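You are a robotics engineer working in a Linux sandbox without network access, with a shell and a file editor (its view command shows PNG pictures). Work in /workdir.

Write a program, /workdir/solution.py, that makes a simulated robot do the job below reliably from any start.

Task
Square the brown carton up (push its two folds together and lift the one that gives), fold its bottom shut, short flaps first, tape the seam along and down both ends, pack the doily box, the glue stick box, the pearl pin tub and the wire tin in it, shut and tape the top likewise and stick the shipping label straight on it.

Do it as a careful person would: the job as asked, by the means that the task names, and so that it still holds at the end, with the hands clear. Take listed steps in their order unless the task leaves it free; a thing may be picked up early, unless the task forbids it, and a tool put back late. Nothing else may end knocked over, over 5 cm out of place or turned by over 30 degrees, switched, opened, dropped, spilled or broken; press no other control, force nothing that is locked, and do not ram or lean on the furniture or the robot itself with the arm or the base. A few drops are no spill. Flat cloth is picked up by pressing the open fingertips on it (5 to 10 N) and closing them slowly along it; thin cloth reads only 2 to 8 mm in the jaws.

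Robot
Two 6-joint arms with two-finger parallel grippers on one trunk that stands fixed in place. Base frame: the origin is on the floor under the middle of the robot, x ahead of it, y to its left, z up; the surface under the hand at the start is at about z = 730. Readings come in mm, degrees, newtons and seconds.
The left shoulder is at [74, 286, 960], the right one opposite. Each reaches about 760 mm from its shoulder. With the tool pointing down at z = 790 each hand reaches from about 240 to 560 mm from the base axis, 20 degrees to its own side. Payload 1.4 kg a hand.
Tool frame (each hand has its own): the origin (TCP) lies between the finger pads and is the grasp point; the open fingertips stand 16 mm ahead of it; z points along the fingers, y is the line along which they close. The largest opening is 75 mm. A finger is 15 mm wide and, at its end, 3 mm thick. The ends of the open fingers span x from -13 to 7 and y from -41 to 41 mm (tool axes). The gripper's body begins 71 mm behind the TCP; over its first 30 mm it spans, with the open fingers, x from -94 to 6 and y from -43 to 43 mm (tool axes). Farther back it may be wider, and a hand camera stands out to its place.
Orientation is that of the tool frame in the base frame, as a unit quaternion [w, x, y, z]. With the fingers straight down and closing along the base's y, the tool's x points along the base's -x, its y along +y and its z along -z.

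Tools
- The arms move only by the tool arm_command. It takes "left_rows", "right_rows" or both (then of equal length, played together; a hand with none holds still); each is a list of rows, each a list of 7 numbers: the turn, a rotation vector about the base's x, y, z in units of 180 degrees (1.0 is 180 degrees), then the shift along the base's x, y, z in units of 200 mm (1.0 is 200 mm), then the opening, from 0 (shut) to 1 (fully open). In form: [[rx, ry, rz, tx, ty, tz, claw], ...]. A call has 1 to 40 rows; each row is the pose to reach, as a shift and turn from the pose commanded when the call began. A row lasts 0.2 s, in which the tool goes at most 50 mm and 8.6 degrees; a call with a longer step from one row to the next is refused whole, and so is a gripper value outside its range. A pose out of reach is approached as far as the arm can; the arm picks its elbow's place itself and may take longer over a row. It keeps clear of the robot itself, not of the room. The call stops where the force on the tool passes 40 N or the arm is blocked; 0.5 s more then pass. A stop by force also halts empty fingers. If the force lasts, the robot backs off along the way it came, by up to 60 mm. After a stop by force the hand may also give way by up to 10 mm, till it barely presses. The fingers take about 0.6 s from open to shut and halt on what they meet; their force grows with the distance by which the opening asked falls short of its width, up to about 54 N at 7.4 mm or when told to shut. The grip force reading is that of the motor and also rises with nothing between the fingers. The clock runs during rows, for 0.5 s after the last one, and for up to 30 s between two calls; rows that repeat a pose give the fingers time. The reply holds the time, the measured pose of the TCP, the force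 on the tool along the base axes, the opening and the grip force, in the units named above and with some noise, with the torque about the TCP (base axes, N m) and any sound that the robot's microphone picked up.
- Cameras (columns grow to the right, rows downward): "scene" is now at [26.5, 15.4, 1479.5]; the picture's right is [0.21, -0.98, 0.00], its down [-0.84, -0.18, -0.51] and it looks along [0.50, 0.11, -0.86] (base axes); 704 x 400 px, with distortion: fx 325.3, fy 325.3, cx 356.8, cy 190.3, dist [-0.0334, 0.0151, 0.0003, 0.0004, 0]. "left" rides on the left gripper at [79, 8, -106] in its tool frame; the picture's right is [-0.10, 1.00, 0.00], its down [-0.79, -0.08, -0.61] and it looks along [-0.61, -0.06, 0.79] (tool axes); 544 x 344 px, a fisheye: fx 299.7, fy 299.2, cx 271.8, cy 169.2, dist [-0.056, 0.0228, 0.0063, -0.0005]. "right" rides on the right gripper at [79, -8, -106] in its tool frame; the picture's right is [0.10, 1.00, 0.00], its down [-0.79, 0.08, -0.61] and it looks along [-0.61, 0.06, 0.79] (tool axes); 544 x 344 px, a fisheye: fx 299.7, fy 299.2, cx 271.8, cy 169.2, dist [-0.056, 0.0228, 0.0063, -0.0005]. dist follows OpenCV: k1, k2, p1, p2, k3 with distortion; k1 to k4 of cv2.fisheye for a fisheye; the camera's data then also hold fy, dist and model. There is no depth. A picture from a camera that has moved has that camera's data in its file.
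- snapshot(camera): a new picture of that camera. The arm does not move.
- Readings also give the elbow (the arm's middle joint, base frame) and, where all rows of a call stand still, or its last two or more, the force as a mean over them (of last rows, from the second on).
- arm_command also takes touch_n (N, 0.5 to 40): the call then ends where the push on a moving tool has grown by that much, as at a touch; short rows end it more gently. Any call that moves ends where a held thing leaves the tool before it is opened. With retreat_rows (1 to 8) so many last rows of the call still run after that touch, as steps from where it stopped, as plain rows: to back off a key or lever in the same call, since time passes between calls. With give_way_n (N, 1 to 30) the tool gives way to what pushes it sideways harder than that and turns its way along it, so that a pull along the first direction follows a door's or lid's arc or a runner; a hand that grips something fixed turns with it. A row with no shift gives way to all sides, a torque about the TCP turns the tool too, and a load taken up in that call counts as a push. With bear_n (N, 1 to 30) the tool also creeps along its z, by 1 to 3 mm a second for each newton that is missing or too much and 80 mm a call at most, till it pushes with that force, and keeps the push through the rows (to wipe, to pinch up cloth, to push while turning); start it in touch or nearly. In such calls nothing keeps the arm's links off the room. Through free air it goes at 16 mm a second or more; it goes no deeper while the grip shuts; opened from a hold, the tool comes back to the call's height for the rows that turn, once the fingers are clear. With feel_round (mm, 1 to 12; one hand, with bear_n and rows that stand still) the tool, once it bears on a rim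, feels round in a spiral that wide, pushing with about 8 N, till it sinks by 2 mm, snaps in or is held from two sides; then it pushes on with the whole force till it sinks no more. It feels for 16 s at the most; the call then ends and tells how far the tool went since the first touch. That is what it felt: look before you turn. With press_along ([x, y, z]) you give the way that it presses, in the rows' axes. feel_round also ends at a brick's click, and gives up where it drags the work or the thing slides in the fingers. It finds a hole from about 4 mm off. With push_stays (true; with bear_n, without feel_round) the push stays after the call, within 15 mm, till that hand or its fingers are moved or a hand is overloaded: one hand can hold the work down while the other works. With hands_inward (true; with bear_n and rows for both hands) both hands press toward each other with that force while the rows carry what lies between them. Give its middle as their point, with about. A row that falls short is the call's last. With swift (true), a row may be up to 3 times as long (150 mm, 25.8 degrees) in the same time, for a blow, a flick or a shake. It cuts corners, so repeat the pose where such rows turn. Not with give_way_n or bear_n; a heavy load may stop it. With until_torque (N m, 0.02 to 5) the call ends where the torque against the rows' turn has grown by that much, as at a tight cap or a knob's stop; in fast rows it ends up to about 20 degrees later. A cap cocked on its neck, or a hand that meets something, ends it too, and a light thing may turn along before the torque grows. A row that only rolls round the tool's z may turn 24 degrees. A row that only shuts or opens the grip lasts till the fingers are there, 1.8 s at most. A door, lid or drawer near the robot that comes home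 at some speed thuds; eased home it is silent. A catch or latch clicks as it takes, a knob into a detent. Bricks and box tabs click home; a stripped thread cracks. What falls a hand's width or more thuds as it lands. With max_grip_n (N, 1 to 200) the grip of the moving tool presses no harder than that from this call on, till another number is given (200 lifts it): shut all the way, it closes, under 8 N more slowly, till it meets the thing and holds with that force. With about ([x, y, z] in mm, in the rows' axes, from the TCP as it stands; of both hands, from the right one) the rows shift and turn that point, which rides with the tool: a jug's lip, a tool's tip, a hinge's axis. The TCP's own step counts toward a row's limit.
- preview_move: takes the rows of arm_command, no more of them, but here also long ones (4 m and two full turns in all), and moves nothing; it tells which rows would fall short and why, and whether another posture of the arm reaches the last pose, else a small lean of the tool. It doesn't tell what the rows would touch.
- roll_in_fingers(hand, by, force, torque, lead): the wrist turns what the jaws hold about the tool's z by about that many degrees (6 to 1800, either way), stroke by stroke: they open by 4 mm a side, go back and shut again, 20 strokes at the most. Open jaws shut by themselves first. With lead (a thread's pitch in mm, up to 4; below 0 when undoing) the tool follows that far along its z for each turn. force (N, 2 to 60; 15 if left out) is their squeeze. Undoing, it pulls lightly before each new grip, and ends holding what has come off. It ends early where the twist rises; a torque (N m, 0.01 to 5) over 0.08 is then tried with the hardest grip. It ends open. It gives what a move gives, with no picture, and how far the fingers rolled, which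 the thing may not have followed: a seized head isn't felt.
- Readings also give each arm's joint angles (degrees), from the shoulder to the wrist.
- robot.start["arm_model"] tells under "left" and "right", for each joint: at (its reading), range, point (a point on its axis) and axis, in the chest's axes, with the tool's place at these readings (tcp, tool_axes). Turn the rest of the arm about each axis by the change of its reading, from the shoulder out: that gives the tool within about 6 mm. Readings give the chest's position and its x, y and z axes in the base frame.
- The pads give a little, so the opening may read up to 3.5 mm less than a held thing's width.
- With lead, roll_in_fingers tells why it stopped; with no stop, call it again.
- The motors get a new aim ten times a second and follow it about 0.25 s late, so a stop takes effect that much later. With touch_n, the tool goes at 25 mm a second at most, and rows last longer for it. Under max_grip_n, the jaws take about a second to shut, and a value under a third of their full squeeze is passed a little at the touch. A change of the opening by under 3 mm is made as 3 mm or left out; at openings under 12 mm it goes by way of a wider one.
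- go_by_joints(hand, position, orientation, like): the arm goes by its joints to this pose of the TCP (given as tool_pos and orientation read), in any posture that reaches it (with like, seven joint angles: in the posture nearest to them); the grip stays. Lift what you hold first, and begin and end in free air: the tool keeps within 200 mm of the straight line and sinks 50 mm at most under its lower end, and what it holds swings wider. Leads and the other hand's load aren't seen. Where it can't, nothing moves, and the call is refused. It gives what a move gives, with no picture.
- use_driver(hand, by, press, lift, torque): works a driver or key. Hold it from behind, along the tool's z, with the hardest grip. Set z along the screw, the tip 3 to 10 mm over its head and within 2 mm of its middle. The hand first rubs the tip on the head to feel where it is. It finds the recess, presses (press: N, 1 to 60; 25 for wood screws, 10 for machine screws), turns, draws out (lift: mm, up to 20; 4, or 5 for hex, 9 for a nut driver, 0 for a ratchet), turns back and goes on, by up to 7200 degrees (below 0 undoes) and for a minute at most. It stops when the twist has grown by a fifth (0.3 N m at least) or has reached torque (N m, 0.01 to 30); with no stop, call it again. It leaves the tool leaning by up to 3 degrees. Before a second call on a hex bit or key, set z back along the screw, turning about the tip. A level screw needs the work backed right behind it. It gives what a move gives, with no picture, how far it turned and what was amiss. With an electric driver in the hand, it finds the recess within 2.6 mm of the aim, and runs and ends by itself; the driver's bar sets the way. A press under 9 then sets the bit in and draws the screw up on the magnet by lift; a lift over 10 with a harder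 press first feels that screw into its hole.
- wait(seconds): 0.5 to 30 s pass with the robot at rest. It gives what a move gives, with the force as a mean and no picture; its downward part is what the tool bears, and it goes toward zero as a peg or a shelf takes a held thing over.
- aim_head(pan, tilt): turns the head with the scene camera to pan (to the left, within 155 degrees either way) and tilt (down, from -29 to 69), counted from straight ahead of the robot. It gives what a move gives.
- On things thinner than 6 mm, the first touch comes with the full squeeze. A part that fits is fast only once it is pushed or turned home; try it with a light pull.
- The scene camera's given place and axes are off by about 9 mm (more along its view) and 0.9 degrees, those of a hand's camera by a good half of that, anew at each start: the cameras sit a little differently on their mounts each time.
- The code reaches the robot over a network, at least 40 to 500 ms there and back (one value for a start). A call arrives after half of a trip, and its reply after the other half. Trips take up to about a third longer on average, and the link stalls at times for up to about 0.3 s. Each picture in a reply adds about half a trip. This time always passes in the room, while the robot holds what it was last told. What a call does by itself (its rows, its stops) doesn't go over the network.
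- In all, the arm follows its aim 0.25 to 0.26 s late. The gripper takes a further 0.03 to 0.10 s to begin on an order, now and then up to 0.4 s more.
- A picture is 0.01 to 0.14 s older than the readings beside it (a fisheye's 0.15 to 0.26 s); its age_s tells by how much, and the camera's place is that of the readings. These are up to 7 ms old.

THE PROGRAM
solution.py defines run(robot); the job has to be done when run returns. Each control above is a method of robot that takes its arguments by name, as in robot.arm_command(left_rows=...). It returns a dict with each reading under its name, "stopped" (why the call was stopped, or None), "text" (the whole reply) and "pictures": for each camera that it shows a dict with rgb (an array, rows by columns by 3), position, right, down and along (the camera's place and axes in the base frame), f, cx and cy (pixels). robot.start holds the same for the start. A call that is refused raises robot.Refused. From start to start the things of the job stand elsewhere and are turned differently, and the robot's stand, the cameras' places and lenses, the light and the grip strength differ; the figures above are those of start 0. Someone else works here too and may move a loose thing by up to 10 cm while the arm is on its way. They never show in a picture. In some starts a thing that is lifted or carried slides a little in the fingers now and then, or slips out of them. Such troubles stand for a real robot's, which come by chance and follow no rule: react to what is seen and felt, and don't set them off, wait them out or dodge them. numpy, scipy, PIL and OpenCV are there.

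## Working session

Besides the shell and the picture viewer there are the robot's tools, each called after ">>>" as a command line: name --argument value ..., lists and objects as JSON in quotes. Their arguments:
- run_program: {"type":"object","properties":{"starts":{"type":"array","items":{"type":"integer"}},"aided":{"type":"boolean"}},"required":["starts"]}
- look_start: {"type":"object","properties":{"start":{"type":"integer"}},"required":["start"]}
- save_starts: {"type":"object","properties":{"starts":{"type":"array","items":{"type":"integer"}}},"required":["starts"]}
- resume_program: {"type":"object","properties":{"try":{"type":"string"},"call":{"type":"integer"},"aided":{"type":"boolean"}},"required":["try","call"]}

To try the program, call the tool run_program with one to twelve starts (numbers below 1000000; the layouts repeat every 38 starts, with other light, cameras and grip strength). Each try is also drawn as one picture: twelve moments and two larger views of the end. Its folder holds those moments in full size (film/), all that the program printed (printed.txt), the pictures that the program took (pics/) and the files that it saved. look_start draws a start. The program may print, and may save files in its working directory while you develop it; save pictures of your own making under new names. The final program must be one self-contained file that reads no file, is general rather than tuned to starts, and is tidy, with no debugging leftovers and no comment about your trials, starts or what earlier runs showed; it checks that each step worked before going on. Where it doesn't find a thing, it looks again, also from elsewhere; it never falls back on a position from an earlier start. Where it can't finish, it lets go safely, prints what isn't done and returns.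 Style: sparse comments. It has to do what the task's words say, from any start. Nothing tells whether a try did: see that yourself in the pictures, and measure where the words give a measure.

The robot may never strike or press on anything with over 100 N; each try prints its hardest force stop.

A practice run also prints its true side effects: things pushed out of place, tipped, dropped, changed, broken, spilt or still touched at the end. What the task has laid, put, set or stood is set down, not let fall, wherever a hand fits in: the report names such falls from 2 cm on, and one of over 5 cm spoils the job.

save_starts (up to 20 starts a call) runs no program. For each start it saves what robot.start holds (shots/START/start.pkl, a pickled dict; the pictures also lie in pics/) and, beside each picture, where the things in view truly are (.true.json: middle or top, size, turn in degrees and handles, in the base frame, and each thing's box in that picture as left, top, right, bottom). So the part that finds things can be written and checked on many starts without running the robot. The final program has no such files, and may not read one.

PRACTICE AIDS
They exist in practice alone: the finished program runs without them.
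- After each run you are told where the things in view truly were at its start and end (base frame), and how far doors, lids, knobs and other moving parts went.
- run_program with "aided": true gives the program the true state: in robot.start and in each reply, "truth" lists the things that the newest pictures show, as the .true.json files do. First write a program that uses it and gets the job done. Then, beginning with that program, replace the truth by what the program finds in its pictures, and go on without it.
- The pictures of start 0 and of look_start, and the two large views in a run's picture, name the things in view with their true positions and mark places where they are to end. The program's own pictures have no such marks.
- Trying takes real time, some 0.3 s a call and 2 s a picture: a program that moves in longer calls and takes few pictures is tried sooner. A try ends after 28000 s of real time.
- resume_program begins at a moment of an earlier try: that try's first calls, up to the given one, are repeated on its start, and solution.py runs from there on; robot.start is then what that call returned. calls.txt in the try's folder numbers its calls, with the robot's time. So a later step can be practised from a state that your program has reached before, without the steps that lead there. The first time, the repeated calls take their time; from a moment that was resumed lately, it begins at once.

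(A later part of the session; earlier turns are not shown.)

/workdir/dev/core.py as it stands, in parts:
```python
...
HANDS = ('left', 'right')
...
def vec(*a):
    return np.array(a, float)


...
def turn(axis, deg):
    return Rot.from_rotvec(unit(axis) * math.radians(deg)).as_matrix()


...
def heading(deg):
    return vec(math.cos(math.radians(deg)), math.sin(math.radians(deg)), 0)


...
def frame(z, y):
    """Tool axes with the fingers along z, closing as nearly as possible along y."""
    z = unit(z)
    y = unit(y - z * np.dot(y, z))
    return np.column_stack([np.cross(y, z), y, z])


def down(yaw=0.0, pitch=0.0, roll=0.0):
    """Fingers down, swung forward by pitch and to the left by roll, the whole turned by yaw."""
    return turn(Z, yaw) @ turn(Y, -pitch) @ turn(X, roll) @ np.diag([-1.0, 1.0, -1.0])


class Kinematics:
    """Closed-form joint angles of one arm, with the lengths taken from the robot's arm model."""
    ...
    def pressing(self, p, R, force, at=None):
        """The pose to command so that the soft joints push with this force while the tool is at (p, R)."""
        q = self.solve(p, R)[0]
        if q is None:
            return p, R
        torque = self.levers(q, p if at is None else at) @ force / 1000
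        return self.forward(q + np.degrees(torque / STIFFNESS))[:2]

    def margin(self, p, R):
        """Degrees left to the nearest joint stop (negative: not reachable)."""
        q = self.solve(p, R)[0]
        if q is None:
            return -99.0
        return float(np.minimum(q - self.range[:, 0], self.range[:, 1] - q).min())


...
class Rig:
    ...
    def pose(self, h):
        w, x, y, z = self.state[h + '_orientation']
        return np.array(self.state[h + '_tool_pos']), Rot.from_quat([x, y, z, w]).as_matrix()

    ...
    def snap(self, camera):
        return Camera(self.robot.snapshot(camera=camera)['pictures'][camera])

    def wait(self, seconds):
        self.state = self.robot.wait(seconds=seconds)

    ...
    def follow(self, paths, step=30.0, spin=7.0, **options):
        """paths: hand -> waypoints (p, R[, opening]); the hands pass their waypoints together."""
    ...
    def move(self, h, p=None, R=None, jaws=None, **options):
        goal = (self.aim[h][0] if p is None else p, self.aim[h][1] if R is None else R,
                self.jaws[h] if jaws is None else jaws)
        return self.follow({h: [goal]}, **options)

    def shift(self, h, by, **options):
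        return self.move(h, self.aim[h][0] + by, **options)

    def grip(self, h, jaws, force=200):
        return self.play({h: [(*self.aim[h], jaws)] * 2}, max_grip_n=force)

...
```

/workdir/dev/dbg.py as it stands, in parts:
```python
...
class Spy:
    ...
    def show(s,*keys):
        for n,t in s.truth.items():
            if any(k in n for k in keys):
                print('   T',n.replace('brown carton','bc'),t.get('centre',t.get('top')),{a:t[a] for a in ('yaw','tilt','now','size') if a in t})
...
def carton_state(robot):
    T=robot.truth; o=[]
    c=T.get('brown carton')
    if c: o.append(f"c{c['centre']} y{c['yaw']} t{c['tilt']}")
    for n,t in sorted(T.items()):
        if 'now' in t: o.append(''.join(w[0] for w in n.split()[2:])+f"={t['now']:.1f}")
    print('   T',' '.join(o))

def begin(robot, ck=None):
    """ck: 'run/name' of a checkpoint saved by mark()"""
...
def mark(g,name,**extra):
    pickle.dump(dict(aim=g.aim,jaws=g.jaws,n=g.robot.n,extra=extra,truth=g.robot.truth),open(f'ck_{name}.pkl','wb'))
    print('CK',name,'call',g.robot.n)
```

View /workdir/tmp/a.png

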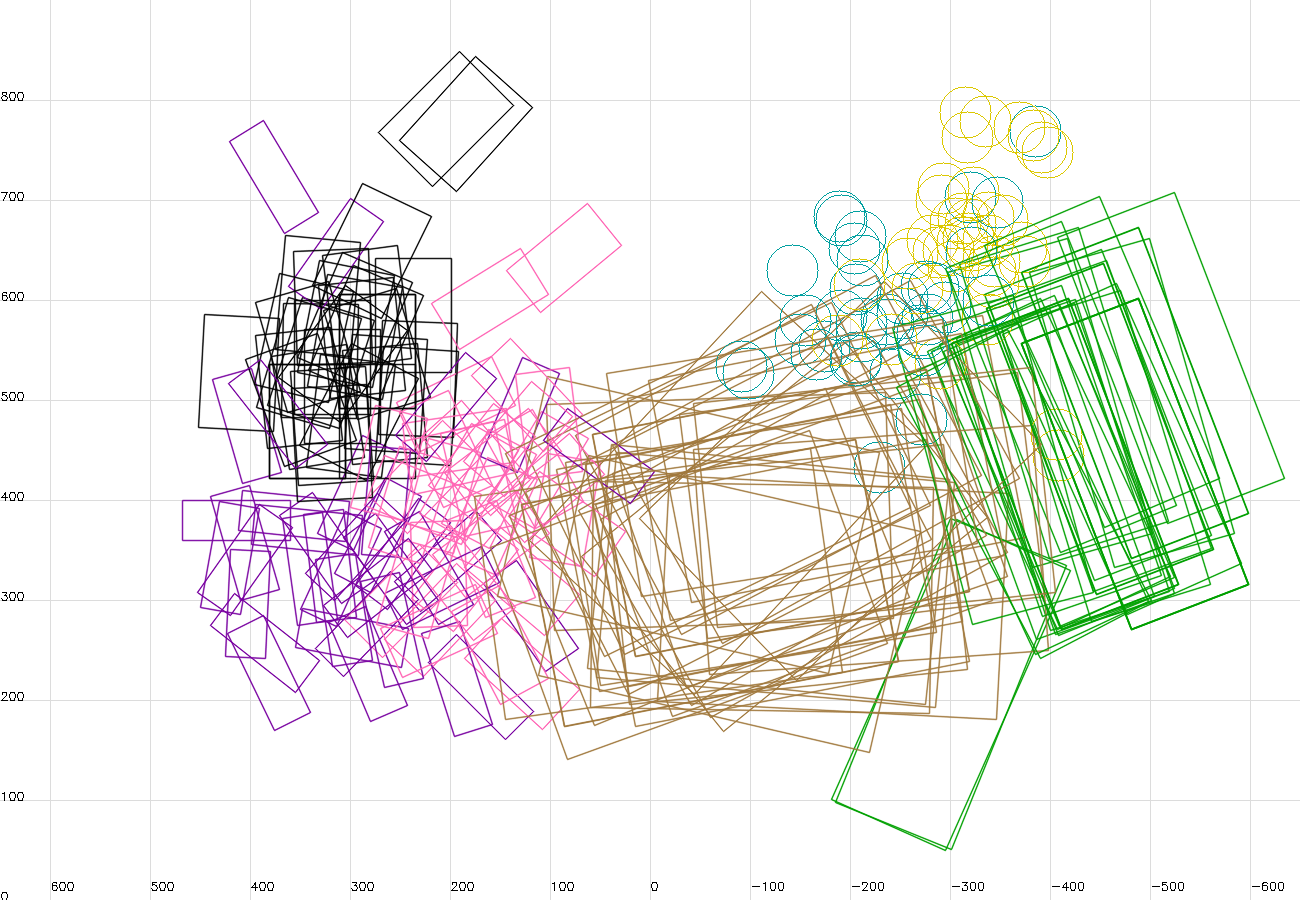

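```bash
cd /workdir; cat >> dev/dbg.py <<'EOF'

def offline_kin(s=2):
    st=pickle.load(open(f'/workdir/shots/{s}/start.pkl','rb'))
    return {h:Kinematics(st['arm_model'][h],np.array(st['chest position'])) for h in HANDS}
EOF
cat > tmp/k1.py <<'EOF'
import sys; sys.path.insert(0,'/workdir/dev')
from dbg import *
K=offline_kin()
for cx,cy,yaw in((350,-50,-90),(420,-50,-90),(400,-100,-80),(400,-50,-65)):
  u=heading(yaw); v=np.cross(Z,u)
  for tau in (15,30,45):
    for h,s in(('left',-1),('right',1)):
      for flip in(1,-1):
        out=[]
        for w_ang in (-20,0,20,45,70,90,110,130):
            w=v*math.cos(math.radians(w_ang))-Z*math.sin(math.radians(w_ang))
            z=-s*u*math.cos(math.radians(tau))+w*math.sin(math.radians(tau))
            R=frame(z,np.cross(u,w)*flip)
            p=vec(cx,cy,830)+s*u*120
            out.append(f'{K[h].margin(p,R):4.0f}')
        if max(map(float,out))>0 and float(out[3])>0: print(cx,cy,yaw,'tau',tau,h[0],flip,' '.join(out), 'toolx@90',frame(-s*u*math.cos(math.radians(tau))-Z*math.sin(math.radians(tau)),np.cross(u,-Z)*flip)[:,0])
EOF
python3 tmp/k1.py
```

```text
350 -50 -90 tau 15 l 1  -55  -45  -27    3   24   19   15   10 toolx@90 [-0.   0.3 -1. ]
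350 -50 -90 tau 15 l -1  -37  -24   -9    8   -2  -10  -16  -21 toolx@90 [ 0.  -0.3  1. ]
350 -50 -90 tau 15 r 1  -65  -24    6    9   12   15   17   19 toolx@90 [-0.   0.3  1. ]
350 -50 -90 tau 15 r -1  -79  -50   -2   10   12   13   14   10 toolx@90 [ 0.  -0.3 -1. ]
350 -50 -90 tau 30 l 1  -63  -51  -27   14   27   34   27   21 toolx@90 [-0.   0.5 -0.9]
350 -50 -90 tau 30 l -1  -51  -35  -14   13    7    4    4    6 toolx@90 [ 0.  -0.5  0.9]
350 -50 -90 tau 30 r 1  -64  -36    2   23   26   29   31   19 toolx@90 [-0.   0.5  0.9]
350 -50 -90 tau 30 r -1  -79  -63  -28   10   28   28   28   12 toolx@90 [ 0.  -0.5 -0.9]
350 -50 -90 tau 45 l 1  -66  -51  -20   15   32   49   40   23 toolx@90 [-0.   0.7 -0.7]
350 -50 -90 tau 45 l -1  -62  -45  -18   12    7    6    8   11 toolx@90 [ 0.  -0.7  0.7]
350 -50 -90 tau 45 r 1  -72  -50  -14   18   32   33   32   15 toolx@90 [-0.   0.7  0.7]
350 -50 -90 tau 45 r -1  -83  -72  -39    6   27   40   34    9 toolx@90 [ 0.  -0.7 -0.7]
420 -50 -90 tau 15 l 1  -38  -26   -8   20   21   18   13    9 toolx@90 [-0.   0.3 -1. ]
420 -50 -90 tau 15 l -1  -22   -8    7   11    2   -4   -8  -10 toolx@90 [ 0.  -0.3  1. ]
420 -50 -90 tau 15 r 1  -44   -8    7    9   12   14   16    8 toolx@90 [-0.   0.3  1. ]
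420 -50 -90 tau 15 r -1  -57  -29    9   11   12   13   14   -3 toolx@90 [ 0.  -0.3 -1. ]
420 -50 -90 tau 30 l 1  -47  -32   -7   29   38   32   26   21 toolx@90 [-0.   0.5 -0.9]
420 -50 -90 tau 30 l -1  -35  -17    4   15   11    8    8   11 toolx@90 [ 0.  -0.5  0.9]
420 -50 -90 tau 30 r 1  -45  -18   15   24   26   28   28    7 toolx@90 [-0.   0.5  0.9]
420 -50 -90 tau 30 r -1  -59  -39   -4   27   29   28   25   -3 toolx@90 [ 0.  -0.5 -0.9]
420 -50 -90 tau 45 l 1  -51  -34   -4   29   48   47   37    3 toolx@90 [-0.   0.7 -0.7]
420 -50 -90 tau 45 l -1  -45  -26    0   15   11   10   11   14 toolx@90 [ 0.  -0.7  0.7]
420 -50 -90 tau 45 r 1  -53  -29    5   32   32   32   27    2 toolx@90 [-0.   0.7  0.7]
420 -50 -90 tau 45 r -1  -64  -46  -10   23   38   38   23   -8 toolx@90 [ 0.  -0.7 -0.7]
400 -100 -80 tau 15 r 1  -65  -38   -6    6    4   -2   -9  -17 toolx@90 [-0.   0.3  1. ]
400 -100 -80 tau 30 l 1  -47  -34  -13   19   33   44   34   23 toolx@90 [-0.1  0.5 -0.9]
400 -100 -80 tau 30 r 1  -72   -9    9   19   28   19    2  -14 toolx@90 [-0.1  0.5  0.9]
400 -100 -80 tau 45 l 1  -48  -29   -0   29   42   55   43   31 toolx@90 [-0.1  0.7 -0.7]
400 -100 -80 tau 45 r 1  -58  -20   21   30   40   30    8  -15 toolx@90 [-0.1  0.7  0.7]
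400 -100 -80 tau 45 r -1  -70  -41   12   10   11   13    5  -25 toolx@90 [ 0.1 -0.7 -0.7]
400 -50 -65 tau 30 l 1  -57  -44  -23    9   19   25   33   29 toolx@90 [-0.2  0.5 -0.9]
400 -50 -65 tau 30 r 1  -73   -1    8   19   15   -2  -24  -99 toolx@90 [-0.2  0.5  0.9]
400 -50 -65 tau 45 l 1  -56  -34   -1   22   29   38   48   33 toolx@90 [-0.3  0.6 -0.7]
400 -50 -65 tau 45 r 1  -51   -5   18   29   38   14  -14  -99 toolx@90 [-0.3  0.6  0.7]
```

```bash
cd /workdir; cat > solution.py <<'EOF'
import sys; sys.path.insert(0,'/workdir/dev')
from dbg import *
def run(robot):
    robot,g,ex=begin(robot,'016/squared')
    c=vec(386,-9,730); u=heading(-87); v=np.cross(Z,u)
    th=math.radians(66.7)
    mid=c+Z*(3.5+70*math.sin(th))
    tau=32
    def hand(s,wa,flip):
        w=v*math.cos(math.radians(wa))-Z*math.sin(math.radians(wa))
        return frame(-s*u*math.cos(math.radians(tau))+w*math.sin(math.radians(tau)),np.cross(u,w)*flip)
    S={'left':-1,'right':1}; F={'left':1,'right':-1}
    w0=40
    R={h:hand(S[h],w0,F[h]) for h in HANDS}
    tip={h:R[h]@vec(7,0,16) for h in HANDS}
    P=lambda h,d: mid+u*(70*math.cos(th))+S[h]*u*(103.5+d)-tip[h]+Z*6
    for h in HANDS: print(h,g.kin[h].margin(P(h,30),R[h]),g.kin[h].margin(P(h,30)+Z*100,R[h]))
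    g.follow({h:[(P(h,60)+Z*110,R[h],75),(P(h,40),R[h])] for h in HANDS})
    g.snap('scene'); carton_state(robot)
    g.follow({h:[(P(h,0),R[h])] for h in HANDS},step=8)
    carton_state(robot)
    def carry(rows,F=6):
        m=(g.pose('left')[0]+g.pose('right')[0])/2
        g.state=robot.arm_command(left_rows=rows,right_rows=rows,bear_n=F,hands_inward=True,about=[float(x) for x in m-g.pose('right')[0]])
        carton_state(robot)
    carry([[0,0,0,0,0,0,1]]*8)
    g.snap('scene')
    rows=[]
    for k in range(1,31):
        t=k/30; a=np.clip((t-0.1)/0.9,0,1)*82
        rows.append([*map(float,-u*a/180),*map(float,(Z*min(1,t*2.5)*75+X*min(1,t*3)*25)/200),1])
    carry(rows)
    g.snap('scene'); carton_state(robot)
    print(g.state['text'][:1500])
EOF
```

```text
(no output)
```

>>> resume_program --try "runs/016_start2" --call 20 --aided true

```text
start 2: the program ran to its end; ended at 60 s after 7 calls; force stops 0; side effects: kit carton back is still touched; kit carton back bottom is still touched; kit carton right bottom is still touched; picture: runs/017_start2/film.png
truly, at the start (base frame, mm): brown carton middle [386.0, 0.0, 732.0], turned -88.0 degrees; doily box middle [496.0, 194.0, 746.0], turned -64.0 degrees; brown carton inside top [347.0, -1.0, 803.0], turned -88.0 degrees; glue stick box middle [346.0, 247.0, 741.0], turned -36.0 degrees; pearl pin tub middle [630.0, -142.0, 747.0], turned 127.0 degrees; wire tin middle [788.0, -315.0, 743.0], turned 159.0 degrees; shipping label middle [539.0, 330.0, 805.0], turned -91.0 degrees; doily ruffle middle [202.0, 558.0, 769.0], turned -16.0 degrees; doily ruffle middle [285.0, 574.0, 769.0], turned 31.0 degrees; doily ruffle middle [186.0, 643.0, 769.0], turned -157.0 degrees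; doily ruffle middle [268.0, 659.0, 769.0], turned -110.0 degrees; ribbon bow middle [390.0, 595.0, 762.0], turned 101.0 degrees; teal tape gun middle [497.0, -400.0, 759.0], turned 16.0 degrees; pick board middle [277.0, 617.0, 743.0], turned -79.0 degrees; doily ruffle middle [351.0, 675.0, 769.0], turned -63.0 degrees; brown carton right bottom flap middle [315.0, -173.0, 734.0], turned to -0.0 degrees (shut 90.0, open 0.0)
truly, at the end (base frame, mm): brown carton middle [487.0, 8.0, 786.0], turned -48.0 degrees; doily box middle [494.0, 198.0, 746.0], turned -64.0 degrees; brown carton inside top [432.0, 11.0, 846.0], turned -48.0 degrees; glue stick box middle [346.0, 247.0, 741.0], turned -36.0 degrees; pearl pin tub middle [630.0, -142.0, 747.0], turned 127.0 degrees; shipping label middle [539.0, 330.0, 805.0], turned -91.0 degrees; brown carton right bottom flap middle [489.0, -106.0, 913.0], turned to 22.3 degrees (shut 90.0, open 0.0); brown carton back bottom flap middle [442.0, -60.0, 937.0], turned to -22.8 degrees (shut 90.0, open 0.0); brown carton left bottom flap middle [382.0, 9.0, 801.0], turned to 1.3 degrees (shut 90.0, open 0.0); brown carton left wall middle [440.0, 61.0, 802.0], turned to 44.3 degrees (shut 90.0, open 0.0); brown carton back wall middle [506.0, -13.0, 925.0], turned to 135.7 degrees (shut 90.0, open 0.0); brown carton front bottom flap middle [426.0, -46.0, 786.0], turned to 0.0 degrees (shut 90.0, open 0.0); brown carton right wall middle [554.0, -67.0, 910.0], turned to 44.3 degrees (shut 90.0, open 0.0); brown carton left top flap middle [497.0, 113.0, 802.0], turned to -0.0 degrees (shut 90.0, open 0.0); brown carton back top flap middle [567.0, 41.0, 926.0], turned to 0.0 degrees (shut 90.0, open 0.0); brown carton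 front top flap middle [548.0, 63.0, 786.0], turned to 1.1 degrees (shut 90.0, open 0.0)
truly, parts that move: brown carton right bottom flap turns from 90 (shut) to 0 (open) degrees: -0 at the start, -0 to 22.3 on the way, 22.3 at the end; brown carton right wall turns from 90 (shut) to 0 (open) degrees: 91.7 at the start, 44.2 to 132.9 on the way, 44.3 at the end; brown carton back wall turns from 90 (shut) to 0 (open) degrees: 88.3 at the start, 47.1 to 135.8 on the way, 135.7 at the end; brown carton right top flap turns from 90 (shut) to 0 (open) degrees: -0 at the start, -0 to -0 on the way, -0 at the end; brown carton back bottom flap turns from 90 (shut) to 0 (open) degrees: 0 at the start, -22.8 to 0.6 on the way, -22.8 at the end; brown carton back top flap turns from 90 (shut) to 0 (open) degrees: 0 at the start, 0 to 0 on the way, 0 at the end; brown carton front bottom flap turns from 90 (shut) to 0 (open) degrees: 0 at the start, 0 to 0.1 on the way, 0 at the end; brown carton left wall turns from 90 (shut) to 0 (open) degrees: 91.7 at the start, 44.2 to 132.9 on the way, 44.3 at the end
left 6.052327138041704 14.94387175656368
right 17.65698357404756 22.46312841090048
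  #21 arm_  L [371.8 116.4 812.4] F[-0.3  0.4  2.7] o75.0 g0.0 R [ 385.5 -193.9  812. ] F[-0.2 -1.7  2. ] o75.0 g0.1   
   T c[386.0, -9.0, 732.0] y-87.0 t0 bbf=0.0 btf=0.0 bw=113.3 fbf=0.0 ftf=0.0 lbf=-0.0 ltf=-0.0 lw=66.7 rbf=-0.0 rtf=-0.0 rw=66.7
  #23 arm_  L [376.1  81.  810.8] F[-0.6  4.1  2.1] o75.0 g0.1 R [ 383.4 -157.8  811.1] F[ 1.  -3.9  1.1] o75.0 g0.0   
   T c[392.0, -29.0, 732.0] y-79.0 t0 bbf=0.4 btf=0.0 bw=96.9 fbf=0.1 ftf=0.0 lbf=-0.0 ltf=-0.0 lw=83.1 rbf=1.4 rtf=-0.0 rw=83.1
  #24 arm_ {'bear_n': 6, 'hands_inward': True, 'about': [-3.6499999999999773, 119.4, -0.14999999999997726]} L [376.9  80.5 805.4] F[-1.1  7.  -0.2] o75.0 g0.0 R [ 386.1 -156.3  810. ] F[ 0.8 -6.5  1.1] o75.0 g0.2   
   T c[399.0, -30.0, 732.0] y-81.0 t0 bbf=0.6 btf=0.0 bw=95.4 fbf=0.1 ftf=0.0 lbf=-0.0 ltf=-0.0 lw=84.6 rbf=2.1 rtf=-0.0 rw=84.6
  #26 arm_ {'bear_n': 6, 'hands_inward': True, 'about': [-4.600000000000023, 118.4, -2.2999999999999545]} L [406.   40.5 897.7] F[ 0.1  3.4 10.8] o74.7 g0.2 R [ 409.4 -127.3  889.2] F[-1.9 -5.3  1.3] o75.0 g0.0   
   T c[487.0, 8.0, 786.0] y-48.0 t33 bbf=-22.8 btf=0.0 bw=135.8 fbf=0.0 ftf=0.0 lbf=1.3 ltf=-0.0 lw=44.2 rbf=22.3 rtf=-0.0 rw=44.2
   T c[487.0, 8.0, 786.0] y-48.0 t33 bbf=-22.8 btf=0.0 bw=135.8 fbf=0.0 ftf=0.0 lbf=1.3 ltf=-0.0 lw=44.2 rbf=22.3 rtf=-0.0 rw=44.2
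time: 59.7
left_tool_pos: [406.0, 40.5, 897.7]
left_orientation: [0.197, 0.486, 0.673, -0.522]
left_ft_force: [0.1, 3.4, 10.8]
left_moment: [-0.01, -0.41, 0.13]
left_opening: 74.7
left_finger_force: 0.2
left_joint angles: [17.8, 38.8, 0.0, 87.7, 46.9, 22.3, -49.5]
left_elbow: [237.0, 243.1, 1166.1]
right_tool_pos: [409.4, -127.3, 889.2]
right_orientation: [0.152, -0.517, 0.677, 0.502]
right_ft_force: [-1.9, -5.3, 1.3]
right_moment: [0.52, -0.08, -0.23]
right_opening: 75.0
right_finger_force: 0.0
right_joint angles: [7.8, 46.9, 0.0, 74.5, 82.1, 29.4, -80.8]
right_elbow: [270.8, -271.0, 1140.0]
left joints allow a turn about the tool's z of: [70.0, -170.0]
right joints allow a turn about the tool's z of: [200.0, -30.0]
chest position: [-0.0, -0.1, 960.2]
chest axes: [[1.0, 0.0, 0.0001], [0.0, 1.0, 0.0], [-0.0001, 0.0, 1.0]]
head pan, tilt: [5.5, 56.8]
```

```bash
cd /workdir; python3 dev/montage.py 017 scene -c 3 -s 1.5 -r 170,90,550,340
```

```text
/workdir/runs/017_start2 3 (375, 1710, 3)
```

View /workdir/tmp/a.png

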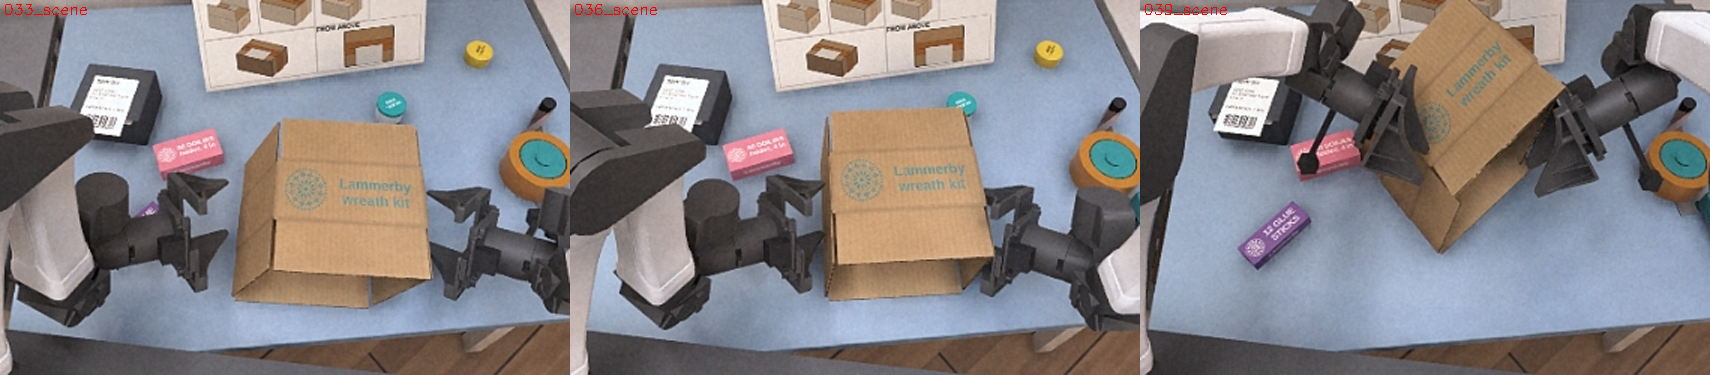

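```bash
cd /workdir; cat > tmp/k2.py <<'EOF'
import sys; sys.path.insert(0,'/workdir/dev')
from dbg import *
K=offline_kin()
print('grasp short bottom flap; margins for pitch 20,30,40,50,60')
for cx,cy,yaw in((386,0,-88),(304,9,-79),(345,-151,-86),(356,-30,-43),(312,-11,-103),(420,-30,-90),(420,-30,-70),(400,-30,-50)):
    u=heading(yaw); v=np.cross(Z,u); c=vec(cx,cy,730)
    row=f'{cx},{cy},{yaw}: '
    for h,s in(('left',-1),('right',1)):
        p=c+s*u*102-v*95+Z*70
        row+=h[0]+' '+' '.join(f'{K[h].margin(p,down(yaw+90,pt)):4.0f}' for pt in(20,30,40,50,60))+'   '
    print(row)
print('final: near flap at x, y=-30, z=945; lean 30..70')
for x in(280,330,380):
    row=f'{x} '
    for h,s in(('left',-1),('right',1)):
        row+=h[0]+' '+' '.join(f'{K[h].margin(vec(x,-30,945),down(90*s*-1,-pt)):4.0f}' for pt in(30,40,50,60,70))+'   '
    print(row)
print('gun T2: right hand; pitch of grasp 0,20,35')
def gun_pose(roller,m,theta):
    gx=-(Z*math.cos(math.radians(theta))+m*math.sin(math.radians(theta)))
    gz=np.cross(m,Z)*-1; gz=np.cross(-Z,-m); gy=np.cross(gz,gx)
    G=np.column_stack([gx,gy,gz]); return roller-G@vec(140.5,-49.5,0),G
for myaw in(180,160,135,115,90):
  m=heading(myaw)
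  for cx,cy in((400,-40),(450,-40)):
    for pitch in(0,30):
        row=f'm{myaw} c{cx},{cy} pitch{pitch}: '
        for top in(893,824):
            for a,dz,th in((-117,-45,0),(-117,13,0),(0,13,30),(117,13,55),(117,-60,55),(117,-60,20)):
                o,G=gun_pose(vec(cx,cy,top+dz)+m*a,m,th)
                row+=f"{K['right'].margin(o+G@vec(-50,-17,0),G@down(0,pitch)):4.0f}"
            row+=' |'
        print(row)
EOF
python3 tmp/k2.py
```

```text
grasp short bottom flap; margins for pitch 20,30,40,50,60
386,0,-88: l   44   36   30   24   19   r   43   35   28   21   15   
304,9,-79: l   34   32   31   24   12   r   32   24   17   11    6   
345,-151,-86: l   50   47   45   39   28   r   18    9   -1 -177  -99   
356,-30,-43: l    3   -3  -11  -19  -29   r   49   39   29   21   14   
312,-11,-103: l   33   25   17   10    4   r   35   33   32   23   11   
420,-30,-90: l   55   47   39   32   27   r   45   36   28   20   14   
420,-30,-70: l   48   45   41   36   28   r   49   38   28   18   11   
400,-30,-50: l   18   12    5   -4  -14   r   55   44   34   25   18   
final: near flap at x, y=-30, z=945; lean 30..70
280 l  -20  -20  -23  -28  -37   r  -10  -10  -11  -15  -25   
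330 l  -14  -14  -17  -23  -32   r   -4   -4   -5  -10  -19   
380 l   -9  -10  -12  -18  -27   r   -0    0   -1   -5  -14   
gun T2: right hand; pitch of grasp 0,20,35
m180 c400,-40 pitch0:  -62 -62 -32  -7-182 -42 | -62 -62 -32-182 -66 -42 |
m180 c400,-40 pitch30:    7 -99   2  -3-181 -10 |   7   7   2-182-172 -10 |
m180 c450,-40 pitch0:  -62 -62 -32  -7 -20 -42 | -62 -62 -32 -18 -46 -42 |
m180 c450,-40 pitch30:  -99 -99   5   3  -3  -4 | -99 -99   5  -2-178  -4 |
m160 c400,-40 pitch0:  -62 -62 -32  -7 -20 -42 | -62 -62 -32 -18 -46 -42 |
m160 c400,-40 pitch30:  -18 -18 -19 -18 -18 -36 | -18 -18 -19 -18 -18 -36 |
m160 c450,-40 pitch0:  -62 -62 -32  -7 -14 -42 | -62 -62 -32 -13 -37 -42 |
m160 c450,-40 pitch30:  -17 -17 -17 -12 -12 -31 | -17 -17 -17 -12 -12 -31 |
m135 c400,-40 pitch0:  -62 -62 -32  -7  -7 -42 | -62 -62 -32  -7 -14 -42 |
m135 c400,-40 pitch30:  -40 -40 -39 -38 -38 -57 | -40 -40 -39 -38 -38 -57 |
m135 c450,-40 pitch0:  -62 -62 -32  -7  -7 -42 | -62 -62 -32  -7 -11 -42 |
m135 c450,-40 pitch30:  -40 -40 -35 -29 -29 -52 | -40 -40 -35 -29 -29 -52 |
m115 c400,-40 pitch0:  -62 -62 -32  -7  -7 -42 | -62 -62 -32  -7  -7 -42 |
m115 c400,-40 pitch30:  -55 -55 -57 -57 -57 -49 | -55 -55 -57 -57 -57 -49 |
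m115 c450,-40 pitch0:  -62 -62 -32  -7  -7 -42 | -62 -62 -32  -7  -7 -42 |
m115 c450,-40 pitch30:  -54 -54 -51 -52 -52 -56 | -54 -54 -51 -52 -52 -56 |
m90 c400,-40 pitch0:  -62 -62 -32  -7  -7 -42 | -62 -62 -32  -7  -7 -42 |
m90 c400,-40 pitch30:  -44 -44 -29 -99 -99 -17 | -44 -44 -29 -99 -99 -17 |
m90 c450,-40 pitch0:  -62 -62 -32  -7  -7 -42 | -62 -62 -32  -7  -7 -42 |
m90 c450,-40 pitch30:  -48 -48 -40 -99 -99 -27 | -48 -48 -40 -99 -99 -27 |
```

```bash
cd /workdir; cat > tmp/k3.py <<'EOF'
import sys; sys.path.insert(0,'/workdir/dev')
from dbg import *
K=offline_kin()
def gun_pose(roller,m,theta):
    gx=-(Z*math.cos(math.radians(theta))+m*math.sin(math.radians(theta)))
    gz=np.cross(Z,m); gy=np.cross(gz,gx)
    G=np.column_stack([gx,gy,gz]); return roller-G@vec(140.5,-49.5,0),G
poses=((-117,-45,5),(-117,13,5),(0,13,30),(117,13,45),(117,-60,55),(117,-60,25))
for name,Rg in [(f'rev{p}',down(180,-p)) for p in(0,15,30)]+[(f'dir{p}',down(0,p)) for p in(35,45,55,70)]:
  for myaw in range(60,290,15):
    m=heading(myaw); best=None
    for cx in range(300,540,30):
      for cy in range(-210,100,50):
        ms=[]
        for top in(893,824):
            for a,dz,th in poses:
                o,G=gun_pose(vec(cx,cy,top+dz)+m*a,m,th)
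                ms.append(K['right'].margin(o+G@vec(-45,-17,0),G@Rg))
                if best and ms[-1]<best[0]: break
            if best and ms[-1]<best[0]: break
        if best is None or min(ms)>best[0]: best=(min(ms),cx,cy,ms)
    if best[0]>-8: print(name,myaw,best[1:3],' '.join(f'{x:3.0f}' for x in best[3]))
EOF
python3 tmp/k3.py
```

```text
rev0 60 (480, -210)  20  31  20  14  13  16  12  19  20  14  13  16
rev0 75 (510, -160)  28  38  32  23  21  26  17  27  32  23  21  26
rev0 90 (510, -60)  37  46  39  28  26  32  20  36  39  28  26  32
rev0 105 (510, -10)  40  54  52  37  35  43  23  37  40  37  35  37
rev0 120 (510, 90)  45  57  58  47  44  52  31  43  45  47  43  41
rev0 135 (510, 90)  49  61  55  54  38  43  37  47  41  41  29  31
rev0 150 (510, 90)  49  49  53  46  26  38  45  49  39  31  13  23
rev0 165 (510, 90)  33  33  51  43  17  35  33  33  38  25   0  19
rev15 75 (510, -210)  41  52  33  18  15  27  30  39  33  18  15  27
rev15 90 (510, -210)  46  57  48  28  23  39  36  44  48  28  23  39
rev15 105 (510, -210)  56  64  56  39  33  53  46  54  44  39  33  46
rev15 120 (510, -110)  61  61  60  44  39  56  56  61  49  44  36  48
rev15 135 (510, 90)  69  69  72  49  44  63  66  69  67  49  44  59
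rev15 150 (360, 90)  61  61  60  45  39  56  57  61  49  45  36  48
rev15 165 (300, 90)  49  49  50  50  40  41  49  49  38  42  24  32
rev15 180 (300, 90)  35  35  47  35  21  30  35  35  35  23   8  20
rev30 90 (510, -210)  63  66  45  22  18  40  51  61  45  25  18  40
rev30 105 (510, -210)  69  63  59  32  25  51  61  69  59  32  25  51
rev30 120 (510, -210)  56  55  65  42  33  55  56  56  51  42  33  44
rev30 135 (510, -110)  54  49  70  48  39  57  54  54  56  48  39  47
rev30 150 (450, -10)  53  48  69  49  40  56  53  53  55  49  40  45
rev30 165 (360, 90)  54  48  70  49  40  57  54  54  57  49  40  47
rev30 180 (300, 90)  46  42  61  49  34  44  46  46  47  37  28  33
rev30 195 (300, 40)  33   9  55  32   7  32  34  34  40  16  -4  17
```

```bash
cd /workdir; cat > tmp/k4.py <<'EOF'
import sys; sys.path.insert(0,'/workdir/dev')
from dbg import *
K=offline_kin()
print('gun; direct margin p0,p20 | reversed margin with gun yaw change 0,15,30,45,60 (p=30) | same p=15')
for s in (0,1,2,3,6,8,12,15,25,29,32,34,35):
    T={}
    for c in('scene','left','right'):
        for t in json.load(open(f'shots/{s}/pics/000_{c}.true.json'))['things']: T[t['name']]=t
    t=T['teal tape gun']; c=np.array(t['centre']); yaw=t['yaw']
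    gp=lambda y: c+turn(Z,y)@vec(-50,-17,0)
    row=f"{s:2d} {c[:2]} {yaw:4.0f} "+' '.join(f"{K['right'].margin(gp(yaw),down(yaw,p)):4.0f}" for p in(0,20))
    for p in(30,15): row+=' | '+' '.join(f"{K['right'].margin(gp(yaw+d),down(yaw+d+180,-p)):4.0f}" for d in(0,15,30,45,60))
    print(row)
EOF
python3 tmp/k4.py
```

```text
gun; direct margin p0,p20 | reversed margin with gun yaw change 0,15,30,45,60 (p=30) | same p=15
 0 [ 451. -472.]   24   43   62 |    6   24   40   22  -99 |    3   19   34   32   20
 1 [ 507. -485.]   21   31   56 |   -3   16   33  -99  -99 |   -5   12   28   20  -99
 2 [ 497. -400.]   16   40   68 |  -20   -0   18   35   22 |  -21   -3   14   29   31
 3 [ 215. -301.]  -24   10 -182 | -181 -176 -176   -3    7 | -175 -174 -173 -180    2
 6 [ 497. -482.]   16   34   60 |   -8   10   28   23  -99 |  -10    7   23   29    7
 8 [ 430. -409.]   22   51   56 |   -3   16   33   41   25 |   -6   11   27   41   36
12 [ 435. -413.]   18   50   56 |   -8   11   29   44   27 |  -11    7   23   38   38
15 [ 436. -399.]   25   50   58 |   -1   18   34   39   22 |   -4   13   28   42   35
25 [ 542. -521.]   21  -99   45 |   -2   16   14  -99  -99 |   -4   13   17  -99  -99
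29 [ 406. -374.]   28   55   48 |    3   21   37   43   29 |   -2   15   31   44   41
32 [ 440. -343.]   15   52   50 |  -26   -5   14   31   43 |  -27   -8    9   25   40
34 [ 411. -377.]   25   54   49 |   -1   18   34   45   31 |   -5   12   28   42   42
35 [ 538. -452.]   23   26   54 |   -7   11   29  -99  -99 |   -8    8   24   15  -99
```

```bash
cd /workdir; cat > tmp/k5.py <<'EOF'
import sys; sys.path.insert(0,'/workdir/dev')
from dbg import *
K=offline_kin()
for h,s in(('left',-1),('right',1)):
 for cx,cy in((400,-100),(420,-30)):
  print(h,cx,cy,'lean 0,-10,-20,-30,-40 at z=945 | z=975')
  for yf in(-120,-90,-70,-55,-40,-30,-20,-10):
    u=heading(yf); row=f'  {yf:4d}'
    for z in(945,975):
        row+=' '.join(f"{K[h].margin(vec(cx,cy,z)+s*u*102,down(yf+90,l)):4.0f}" for l in(0,-10,-20,-30,-40))+' |'
    print(row)
EOF
python3 tmp/k5.py; python3 -c "
import cv2,glob
f=sorted(glob.glob('/workdir/runs/017_start2/film/*'))
im=cv2.imread(f[0]); print(im.shape,f[0])"
```

```text
left 400 -100 lean 0,-10,-20,-30,-40 at z=945 | z=975
  -120 -99  -99  -99  -99  -99 | -99  -99  -99  -99  -99 |
   -90 -99  -99  -99  -99  -99 | -99  -99  -99  -99  -99 |
   -70   4   -5  -20  -99  -99 |  -5  -18  -99  -99  -99 |
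   -55   9    6    3   -1   -7 |   1   -1   -5   -9  -14 |
   -40  11   14   16   17   18 |   3    7    9   11   12 |
   -30   9   13   16   19   21 |   4   11   16   19   21 |
   -20  -3   -0    2    4    4 |  -3   -0    2    4    4 |
   -10 -16  -13  -12  -11  -12 | -16  -13  -12  -11  -12 |
left 420 -30 lean 0,-10,-20,-30,-40 at z=945 | z=975
  -120 -99  -99  -99  -99  -99 | -99  -99  -99  -99  -99 |
   -90   1  -99  -99  -99  -99 | -10  -99  -99  -99  -99 |
   -70   9   -0  -12  -99  -99 |   2   -9  -24  -99  -99 |
   -55  13    8    3   -3  -10 |   6    1   -4  -10  -17 |
   -40  15   15   15   13   11 |   8    8    8    7    5 |
   -30  15   19   22   24   25 |   9   12   15   17   19 |
   -20   6   10   13   16   18 |   6   10   13   16   18 |
   -10  -7   -4   -1    0    1 |  -7   -4   -1    0    1 |
right 400 -100 lean 0,-10,-20,-30,-40 at z=945 | z=975
  -120  19   11    4   -4  -13 |  12    5   -3  -11  -19 |
   -90  14    0  -14  -99  -99 |   7   -7  -23  -99  -99 |
   -70   8   -9  -99  -99  -99 |   0  -23  -99  -99  -99 |
   -55   3  -99  -99  -99  -99 |  -7  -99  -99  -99  -99 |
   -40  -5  -99  -99  -99  -99 | -99  -99  -99  -99  -99 |
   -30 -99  -99  -99  -99  -99 | -99  -99  -99  -99  -99 |
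   -20 -99  -99  -99  -99  -99 | -99  -99  -99  -99  -99 |
   -10 -99  -99  -99  -99  -99 | -99  -99  -99  -99  -99 |
right 420 -30 lean 0,-10,-20,-30,-40 at z=945 | z=975
  -120  15    8    1   -7  -17 |   8    1   -6  -14  -23 |
   -90   7  -10  -99  -99  -99 |  -1  -99  -99  -99  -99 |
   -70  -4  -99  -99  -99  -99 | -99  -99  -99  -99  -99 |
   -55 -99  -99  -99  -99  -99 | -99  -99  -99  -99  -99 |
   -40 -99  -99  -99  -99  -99 | -99  -99  -99  -99  -99 |
   -30 -99  -99  -99  -99  -99 | -99  -99  -99  -99  -99 |
   -20 -99  -99  -99  -99  -99 | -99  -99  -99  -99  -99 |
   -10 -99  -99  -99  -99  -99 | -99  -99  -99  -99  -99 |
(400, 640, 3) /workdir/runs/017_start2/film/00_23s.png
```

View /workdir/runs/017_start2/film.png

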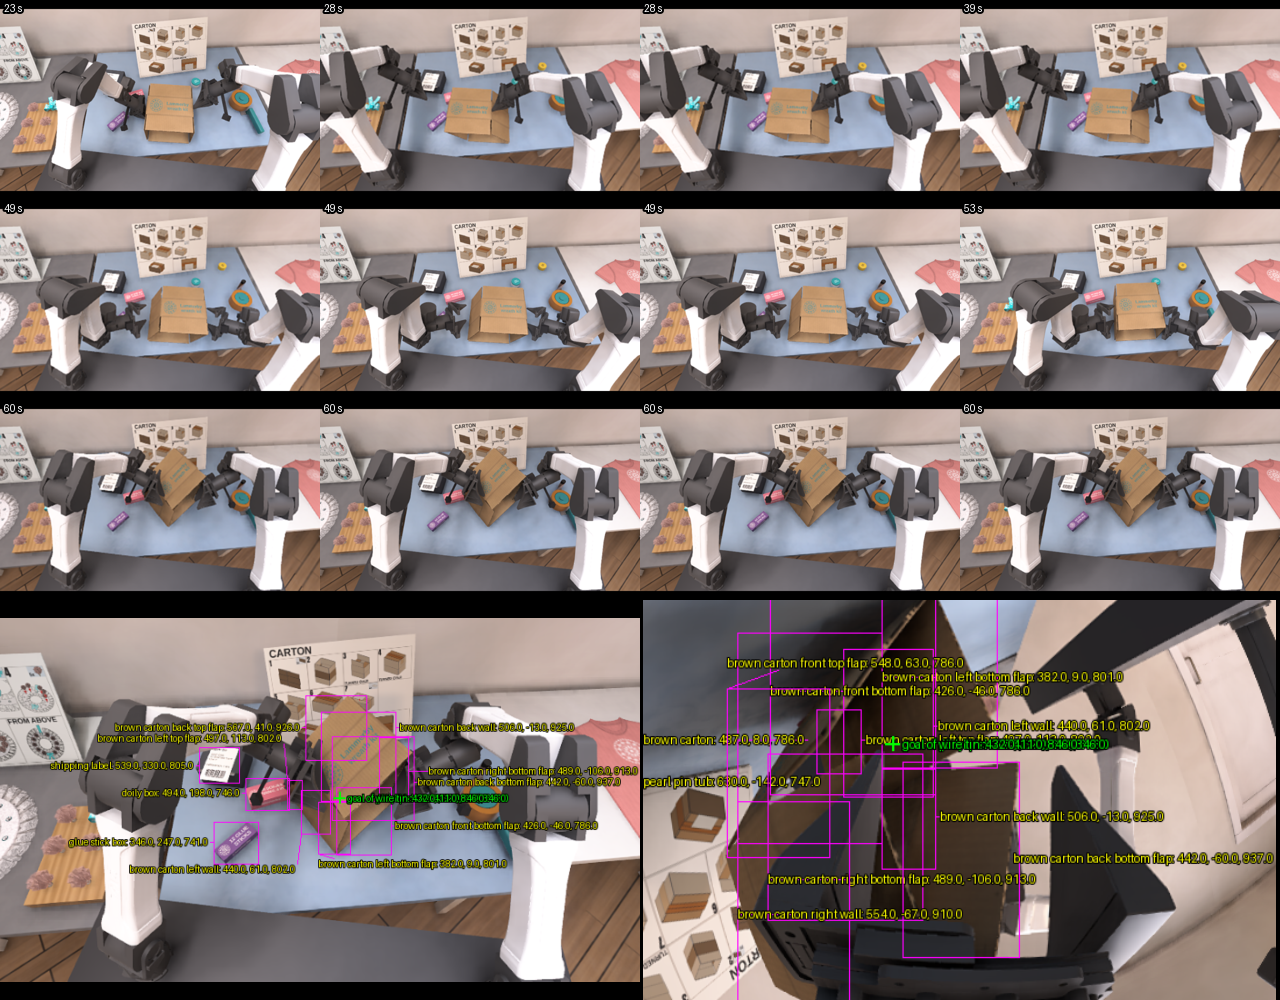

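```bash
cd /workdir; cat > solution.py <<'EOF'
import sys; sys.path.insert(0,'/workdir/dev')
from dbg import *
def run(robot):
    robot,g,ex=begin(robot,'015/at90')
    hinge=ex['hinge']
    c=vec(386,-8,730); u=heading(-87); v=np.cross(Z,u)
    RR=down(2,0,45)
    g.snap('scene')
    rad=lambda th: u*math.cos(math.radians(th))+Z*math.sin(math.radians(th))
    g.follow({'right':[g.kin['right'].pressing(hinge+140*rad(t),RR,-Z*3) for t in np.arange(95,135,3)]})
    g.wait(2); carton_state(robot)
    g.follow({'right':[g.kin['right'].pressing(hinge+140*rad(t),RR,-Z*2) for t in np.arange(131,89,-4)]})
    carton_state(robot)
    C=np.column_stack([u,v,Z]); o=c+Z*73.5
    gp=vec(-101.75,-92,-10); R=down(3,50)
    p=o+C@gp
    g.follow({'left':[(p-R[:,2]*70+Z*60,R,36),(p-R[:,2]*55,R)]})
    g.snap('left')
    g.move('left',p,step=15)
    g.snap('left')
    g.grip('left',0,30); carton_state(robot)
    g.shift('right',Z*90+u*120); carton_state(robot)
    Rg=C.T@R
    path=[]
    o1=vec(410,-60,730+113)
    for t in np.linspace(0,1,13)[1:]:
        a=90*np.clip((t-0.1)/0.9,0,1)
        Ct=turn(Z,(-33+87)*t)@turn(u,-a)@C
        low=113*math.sin(math.radians(a))+73.5*math.cos(math.radians(a))
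        ot=o+(o1-o)*t; ot[2]=730+low+min(t*200,25)
        path.append((ot+Ct@gp,Ct@Rg))
    print([int(g.kin['left'].margin(*w)) for w in path])
    g.follow({'left':path[:6]},spin=5); g.snap('scene'); carton_state(robot)
    g.follow({'left':path[6:]},spin=5); g.snap('scene'); carton_state(robot)
    g.shift('left',-Z*26,step=5); carton_state(robot)
    g.grip('left',30); carton_state(robot)
    g.shift('left',-g.aim['left'][1][:,2]*70); g.snap('scene'); carton_state(robot)
    robot.show('wall')
    mark(g,'erect')
EOF
```

```text
(no output)
```

>>> resume_program --try "runs/015_start2" --call 15 --aided true

```text
start 2: the program ran to its end; ended at 54 s after 18 calls; force stops 0; side effects: none; picture: runs/018_start2/film.png
truly, at the start (base frame, mm): brown carton middle [386.0, 0.0, 732.0], turned -88.0 degrees; doily box middle [496.0, 194.0, 746.0], turned -64.0 degrees; brown carton inside top [347.0, -1.0, 803.0], turned -88.0 degrees; glue stick box middle [346.0, 247.0, 741.0], turned -36.0 degrees; pearl pin tub middle [630.0, -142.0, 747.0], turned 127.0 degrees; wire tin middle [788.0, -315.0, 743.0], turned 159.0 degrees; shipping label middle [539.0, 330.0, 805.0], turned -91.0 degrees; doily ruffle middle [202.0, 558.0, 769.0], turned -16.0 degrees; doily ruffle middle [285.0, 574.0, 769.0], turned 31.0 degrees; doily ruffle middle [186.0, 643.0, 769.0], turned -157.0 degrees; doily ruffle middle [268.0, 659.0, 769.0], turned -110.0 degrees; ribbon bow middle [390.0, 595.0, 762.0], turned 101.0 degrees; teal tape gun middle [497.0, -400.0, 759.0], turned 16.0 degrees; pick board middle [277.0, 617.0, 743.0], turned -79.0 degrees; doily ruffle middle [351.0, 675.0, 769.0], turned -63.0 degrees; brown carton right bottom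 flap middle [315.0, -173.0, 734.0], turned to -0.0 degrees (shut 90.0, open 0.0)
truly, at the end (base frame, mm): brown carton middle [386.0, -11.0, 732.0], turned -87.0 degrees; doily box middle [496.0, 194.0, 746.0], turned -64.0 degrees; glue stick box middle [346.0, 247.0, 741.0], turned -36.0 degrees; pearl pin tub middle [630.0, -142.0, 747.0], turned 127.0 degrees; wire tin middle [788.0, -315.0, 743.0], turned 159.0 degrees; shipping label middle [539.0, 330.0, 805.0], turned -91.0 degrees; brown carton back bottom flap middle [305.0, -26.0, 875.0], turned to 0.0 degrees (shut 90.0, open 0.0); brown carton back wall middle [386.0, -22.0, 875.0], turned to 94.3 degrees (shut 90.0, open 0.0); brown carton back top flap middle [467.0, -18.0, 875.0], turned to 0.0 degrees (shut 90.0, open 0.0); brown carton left bottom flap middle [304.0, 81.0, 804.0], turned to 0.0 degrees (shut 90.0, open 0.0); brown carton right wall middle [391.0, -118.0, 803.0], turned to 85.7 degrees (shut 90.0, open 0.0); brown carton left wall middle [381.0, 85.0, 804.0], turned to 85.7 degrees (shut 90.0, open 0.0); brown carton right bottom flap middle [314.0, -122.0, 803.0], turned to -0.0 degrees (shut 90.0, open 0.0); brown carton right top flap middle [468.0, -114.0, 803.0], turned to -0.0 degrees (shut 90.0, open 0.0); brown carton front bottom flap middle [304.0, -15.0, 732.0], turned to 0.0 degrees (shut 90.0, open 0.0); teal tape gun middle [497.0, -400.0, 759.0], turned 16.0 degrees
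truly, parts that move: brown carton right bottom flap turns from 90 (shut) to 0 (open) degrees: -0 at the start, -0 to -0 on the way, -0 at the end; brown carton right wall turns from 90 (shut) to 0 (open) degrees: 91.7 at the start, 85.7 to 135 on the way, 85.7 at the end; brown carton back wall turns from 90 (shut) to 0 (open) degrees: 88.3 at the start, 45 to 94.3 on the way, 94.3 at the end; brown carton right top flap turns from 90 (shut) to 0 (open) degrees: -0 at the start, -0 to -0 on the way, -0 at the end; brown carton back bottom flap turns from 90 (shut) to 0 (open) degrees: 0 at the start, 0 to 0 on the way, 0 at the end; brown carton back top flap turns from 90 (shut) to 0 (open) degrees: 0 at the start, 0 to 0 on the way, 0 at the end; brown carton front bottom flap turns from 90 (shut) to 0 (open) degrees: 0 at the start, 0 to 0 on the way, 0 at the end; brown carton left wall turns from 90 (shut) to 0 (open) degrees: 91.7 at the start, 85.7 to 135 on the way, 85.7 at the end
7.0 t0 bbf=0.0 btf=0.0 bw=45.0 fbf=0.0 ftf=0.0 lbf=0.0 ltf=0.0 lw=135.0 rbf=-0.0 rtf=-0.0 rw=135.0
  #19 arm_  R [ 387.  -111.3  890.1] F[-1.6  0.2  2.5] o0.0 g42.9   
   T c[386.0, -11.0, 732.0] y-87.0 t0 bbf=0.0 btf=0.0 bw=84.9 fbf=0.0 ftf=0.0 lbf=0.0 ltf=0.0 lw=95.1 rbf=-0.0 rtf=-0.0 rw=95.1
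  #20 arm_  L [245.5  90.  860. ] F[-0.2 -0.1  0.9] o36.5 g0.1   {'left hand out of reach, approached as far as the arm can': "row 12 (row 12: the arm would meet the robot's body; short by 9.0 mm and 0.0 degrees)"}
  #22 arm_  L [245.5  90.1 859.9] F[-0.6 -0.6  0.4] o36.5 g0.0   {'left hand out of reach, approached as far as the arm can': "row 1 (row 1: the arm would meet the robot's body; short by 13.0 mm and 0.0 degrees)"}
  #24 arm_ {'max_grip_n': 30} L [246.4  90.2 859. ] F[-0.2 -1.6 -0.6] o0.0 g43.1   
   T c[386.0, -11.0, 732.0] y-87.0 t0 bbf=0.0 btf=0.0 bw=85.0 fbf=0.0 ftf=0.0 lbf=0.0 ltf=0.0 lw=95.0 rbf=-0.0 rtf=-0.0 rw=95.0
  #25 arm_  R [ 393.1 -235.9  974.4] F[-2.6  1.6 -1.7] o0.0 g42.8   
   T c[386.0, -11.0, 732.0] y-87.0 t0 bbf=0.0 btf=0.0 bw=94.3 fbf=0.0 ftf=0.0 lbf=0.0 ltf=0.0 lw=85.7 rbf=-0.0 rtf=-0.0 rw=85.7
[33, 44, 45, 36, 27, 19, 14, 11, 10, 12, 16, 22]
  #26 arm_  L [246.4  90.3 859. ] F[ 0.  -1.4 -0.7] o0.0 g43.3   {'left hand out of reach, approached as far as the arm can': "row 1 (row 1: the arm would meet the robot's body; short by 22.0 mm and 2.0 degrees)"}
   T c[386.0, -11.0, 732.0] y-87.0 t0 bbf=0.0 btf=0.0 bw=94.3 fbf=0.0 ftf=0.0 lbf=0.0 ltf=0.0 lw=85.7 rbf=-0.0 rtf=-0.0 rw=85.7
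  #28 arm_  L [318.3 -13.9 961.1] F[ 3.2 -1.8 -0.5] o0.0 g42.5   
   T c[386.0, -11.0, 732.0] y-87.0 t0 bbf=0.0 btf=0.0 bw=94.3 fbf=0.0 ftf=0.0 lbf=0.0 ltf=0.0 lw=85.7 rbf=-0.0 rtf=-0.0 rw=85.7
  #30 arm_  L [317.5 -14.1 939. ] F[-1.   0.2  0.8] o0.0 g43.6   
   T c[386.0, -11.0, 732.0] y-87.0 t0 bbf=0.0 btf=0.0 bw=94.3 fbf=0.0 ftf=0.0 lbf=0.0 ltf=0.0 lw=85.7 rbf=-0.0 rtf=-0.0 rw=85.7
  #31 arm_ {'max_grip_n': 200} L [317.4 -14.1 938.8] F[-0.3  0.1  0.3] o30.0 g0.0   
   T c[386.0, -11.0, 732.0] y-87.0 t0 bbf=0.0 btf=0.0 bw=94.3 fbf=0.0 ftf=0.0 lbf=0.0 ltf=0.0 lw=85.7 rbf=-0.0 rtf=-0.0 rw=85.7
  #32 arm_  L [342.   22.9 990.8] F[-3.2  1.3  0. ] o30.0 g0.1   
   T c[386.0, -11.0, 732.0] y-87.0 t0 bbf=0.0 btf=0.0 bw=94.3 fbf=0.0 ftf=0.0 lbf=0.0 ltf=0.0 lw=85.7 rbf=-0.0 rtf=-0.0 rw=85.7
   T bc left wall [381.0, 85.0, 804.0] {'now': 85.7}
   T bc right wall [391.0, -118.0, 803.0] {'now': 85.7}
   T bc back wall [386.0, -22.0, 875.0] {'now': 94.3}
CK erect call 33
```

```bash
cd /workdir; python3 dev/montage.py last scene left -c 3 -s 1 -r 120,40,620,384
```

```text
/workdir/runs/018_start2 6 (688, 1632, 3)
```

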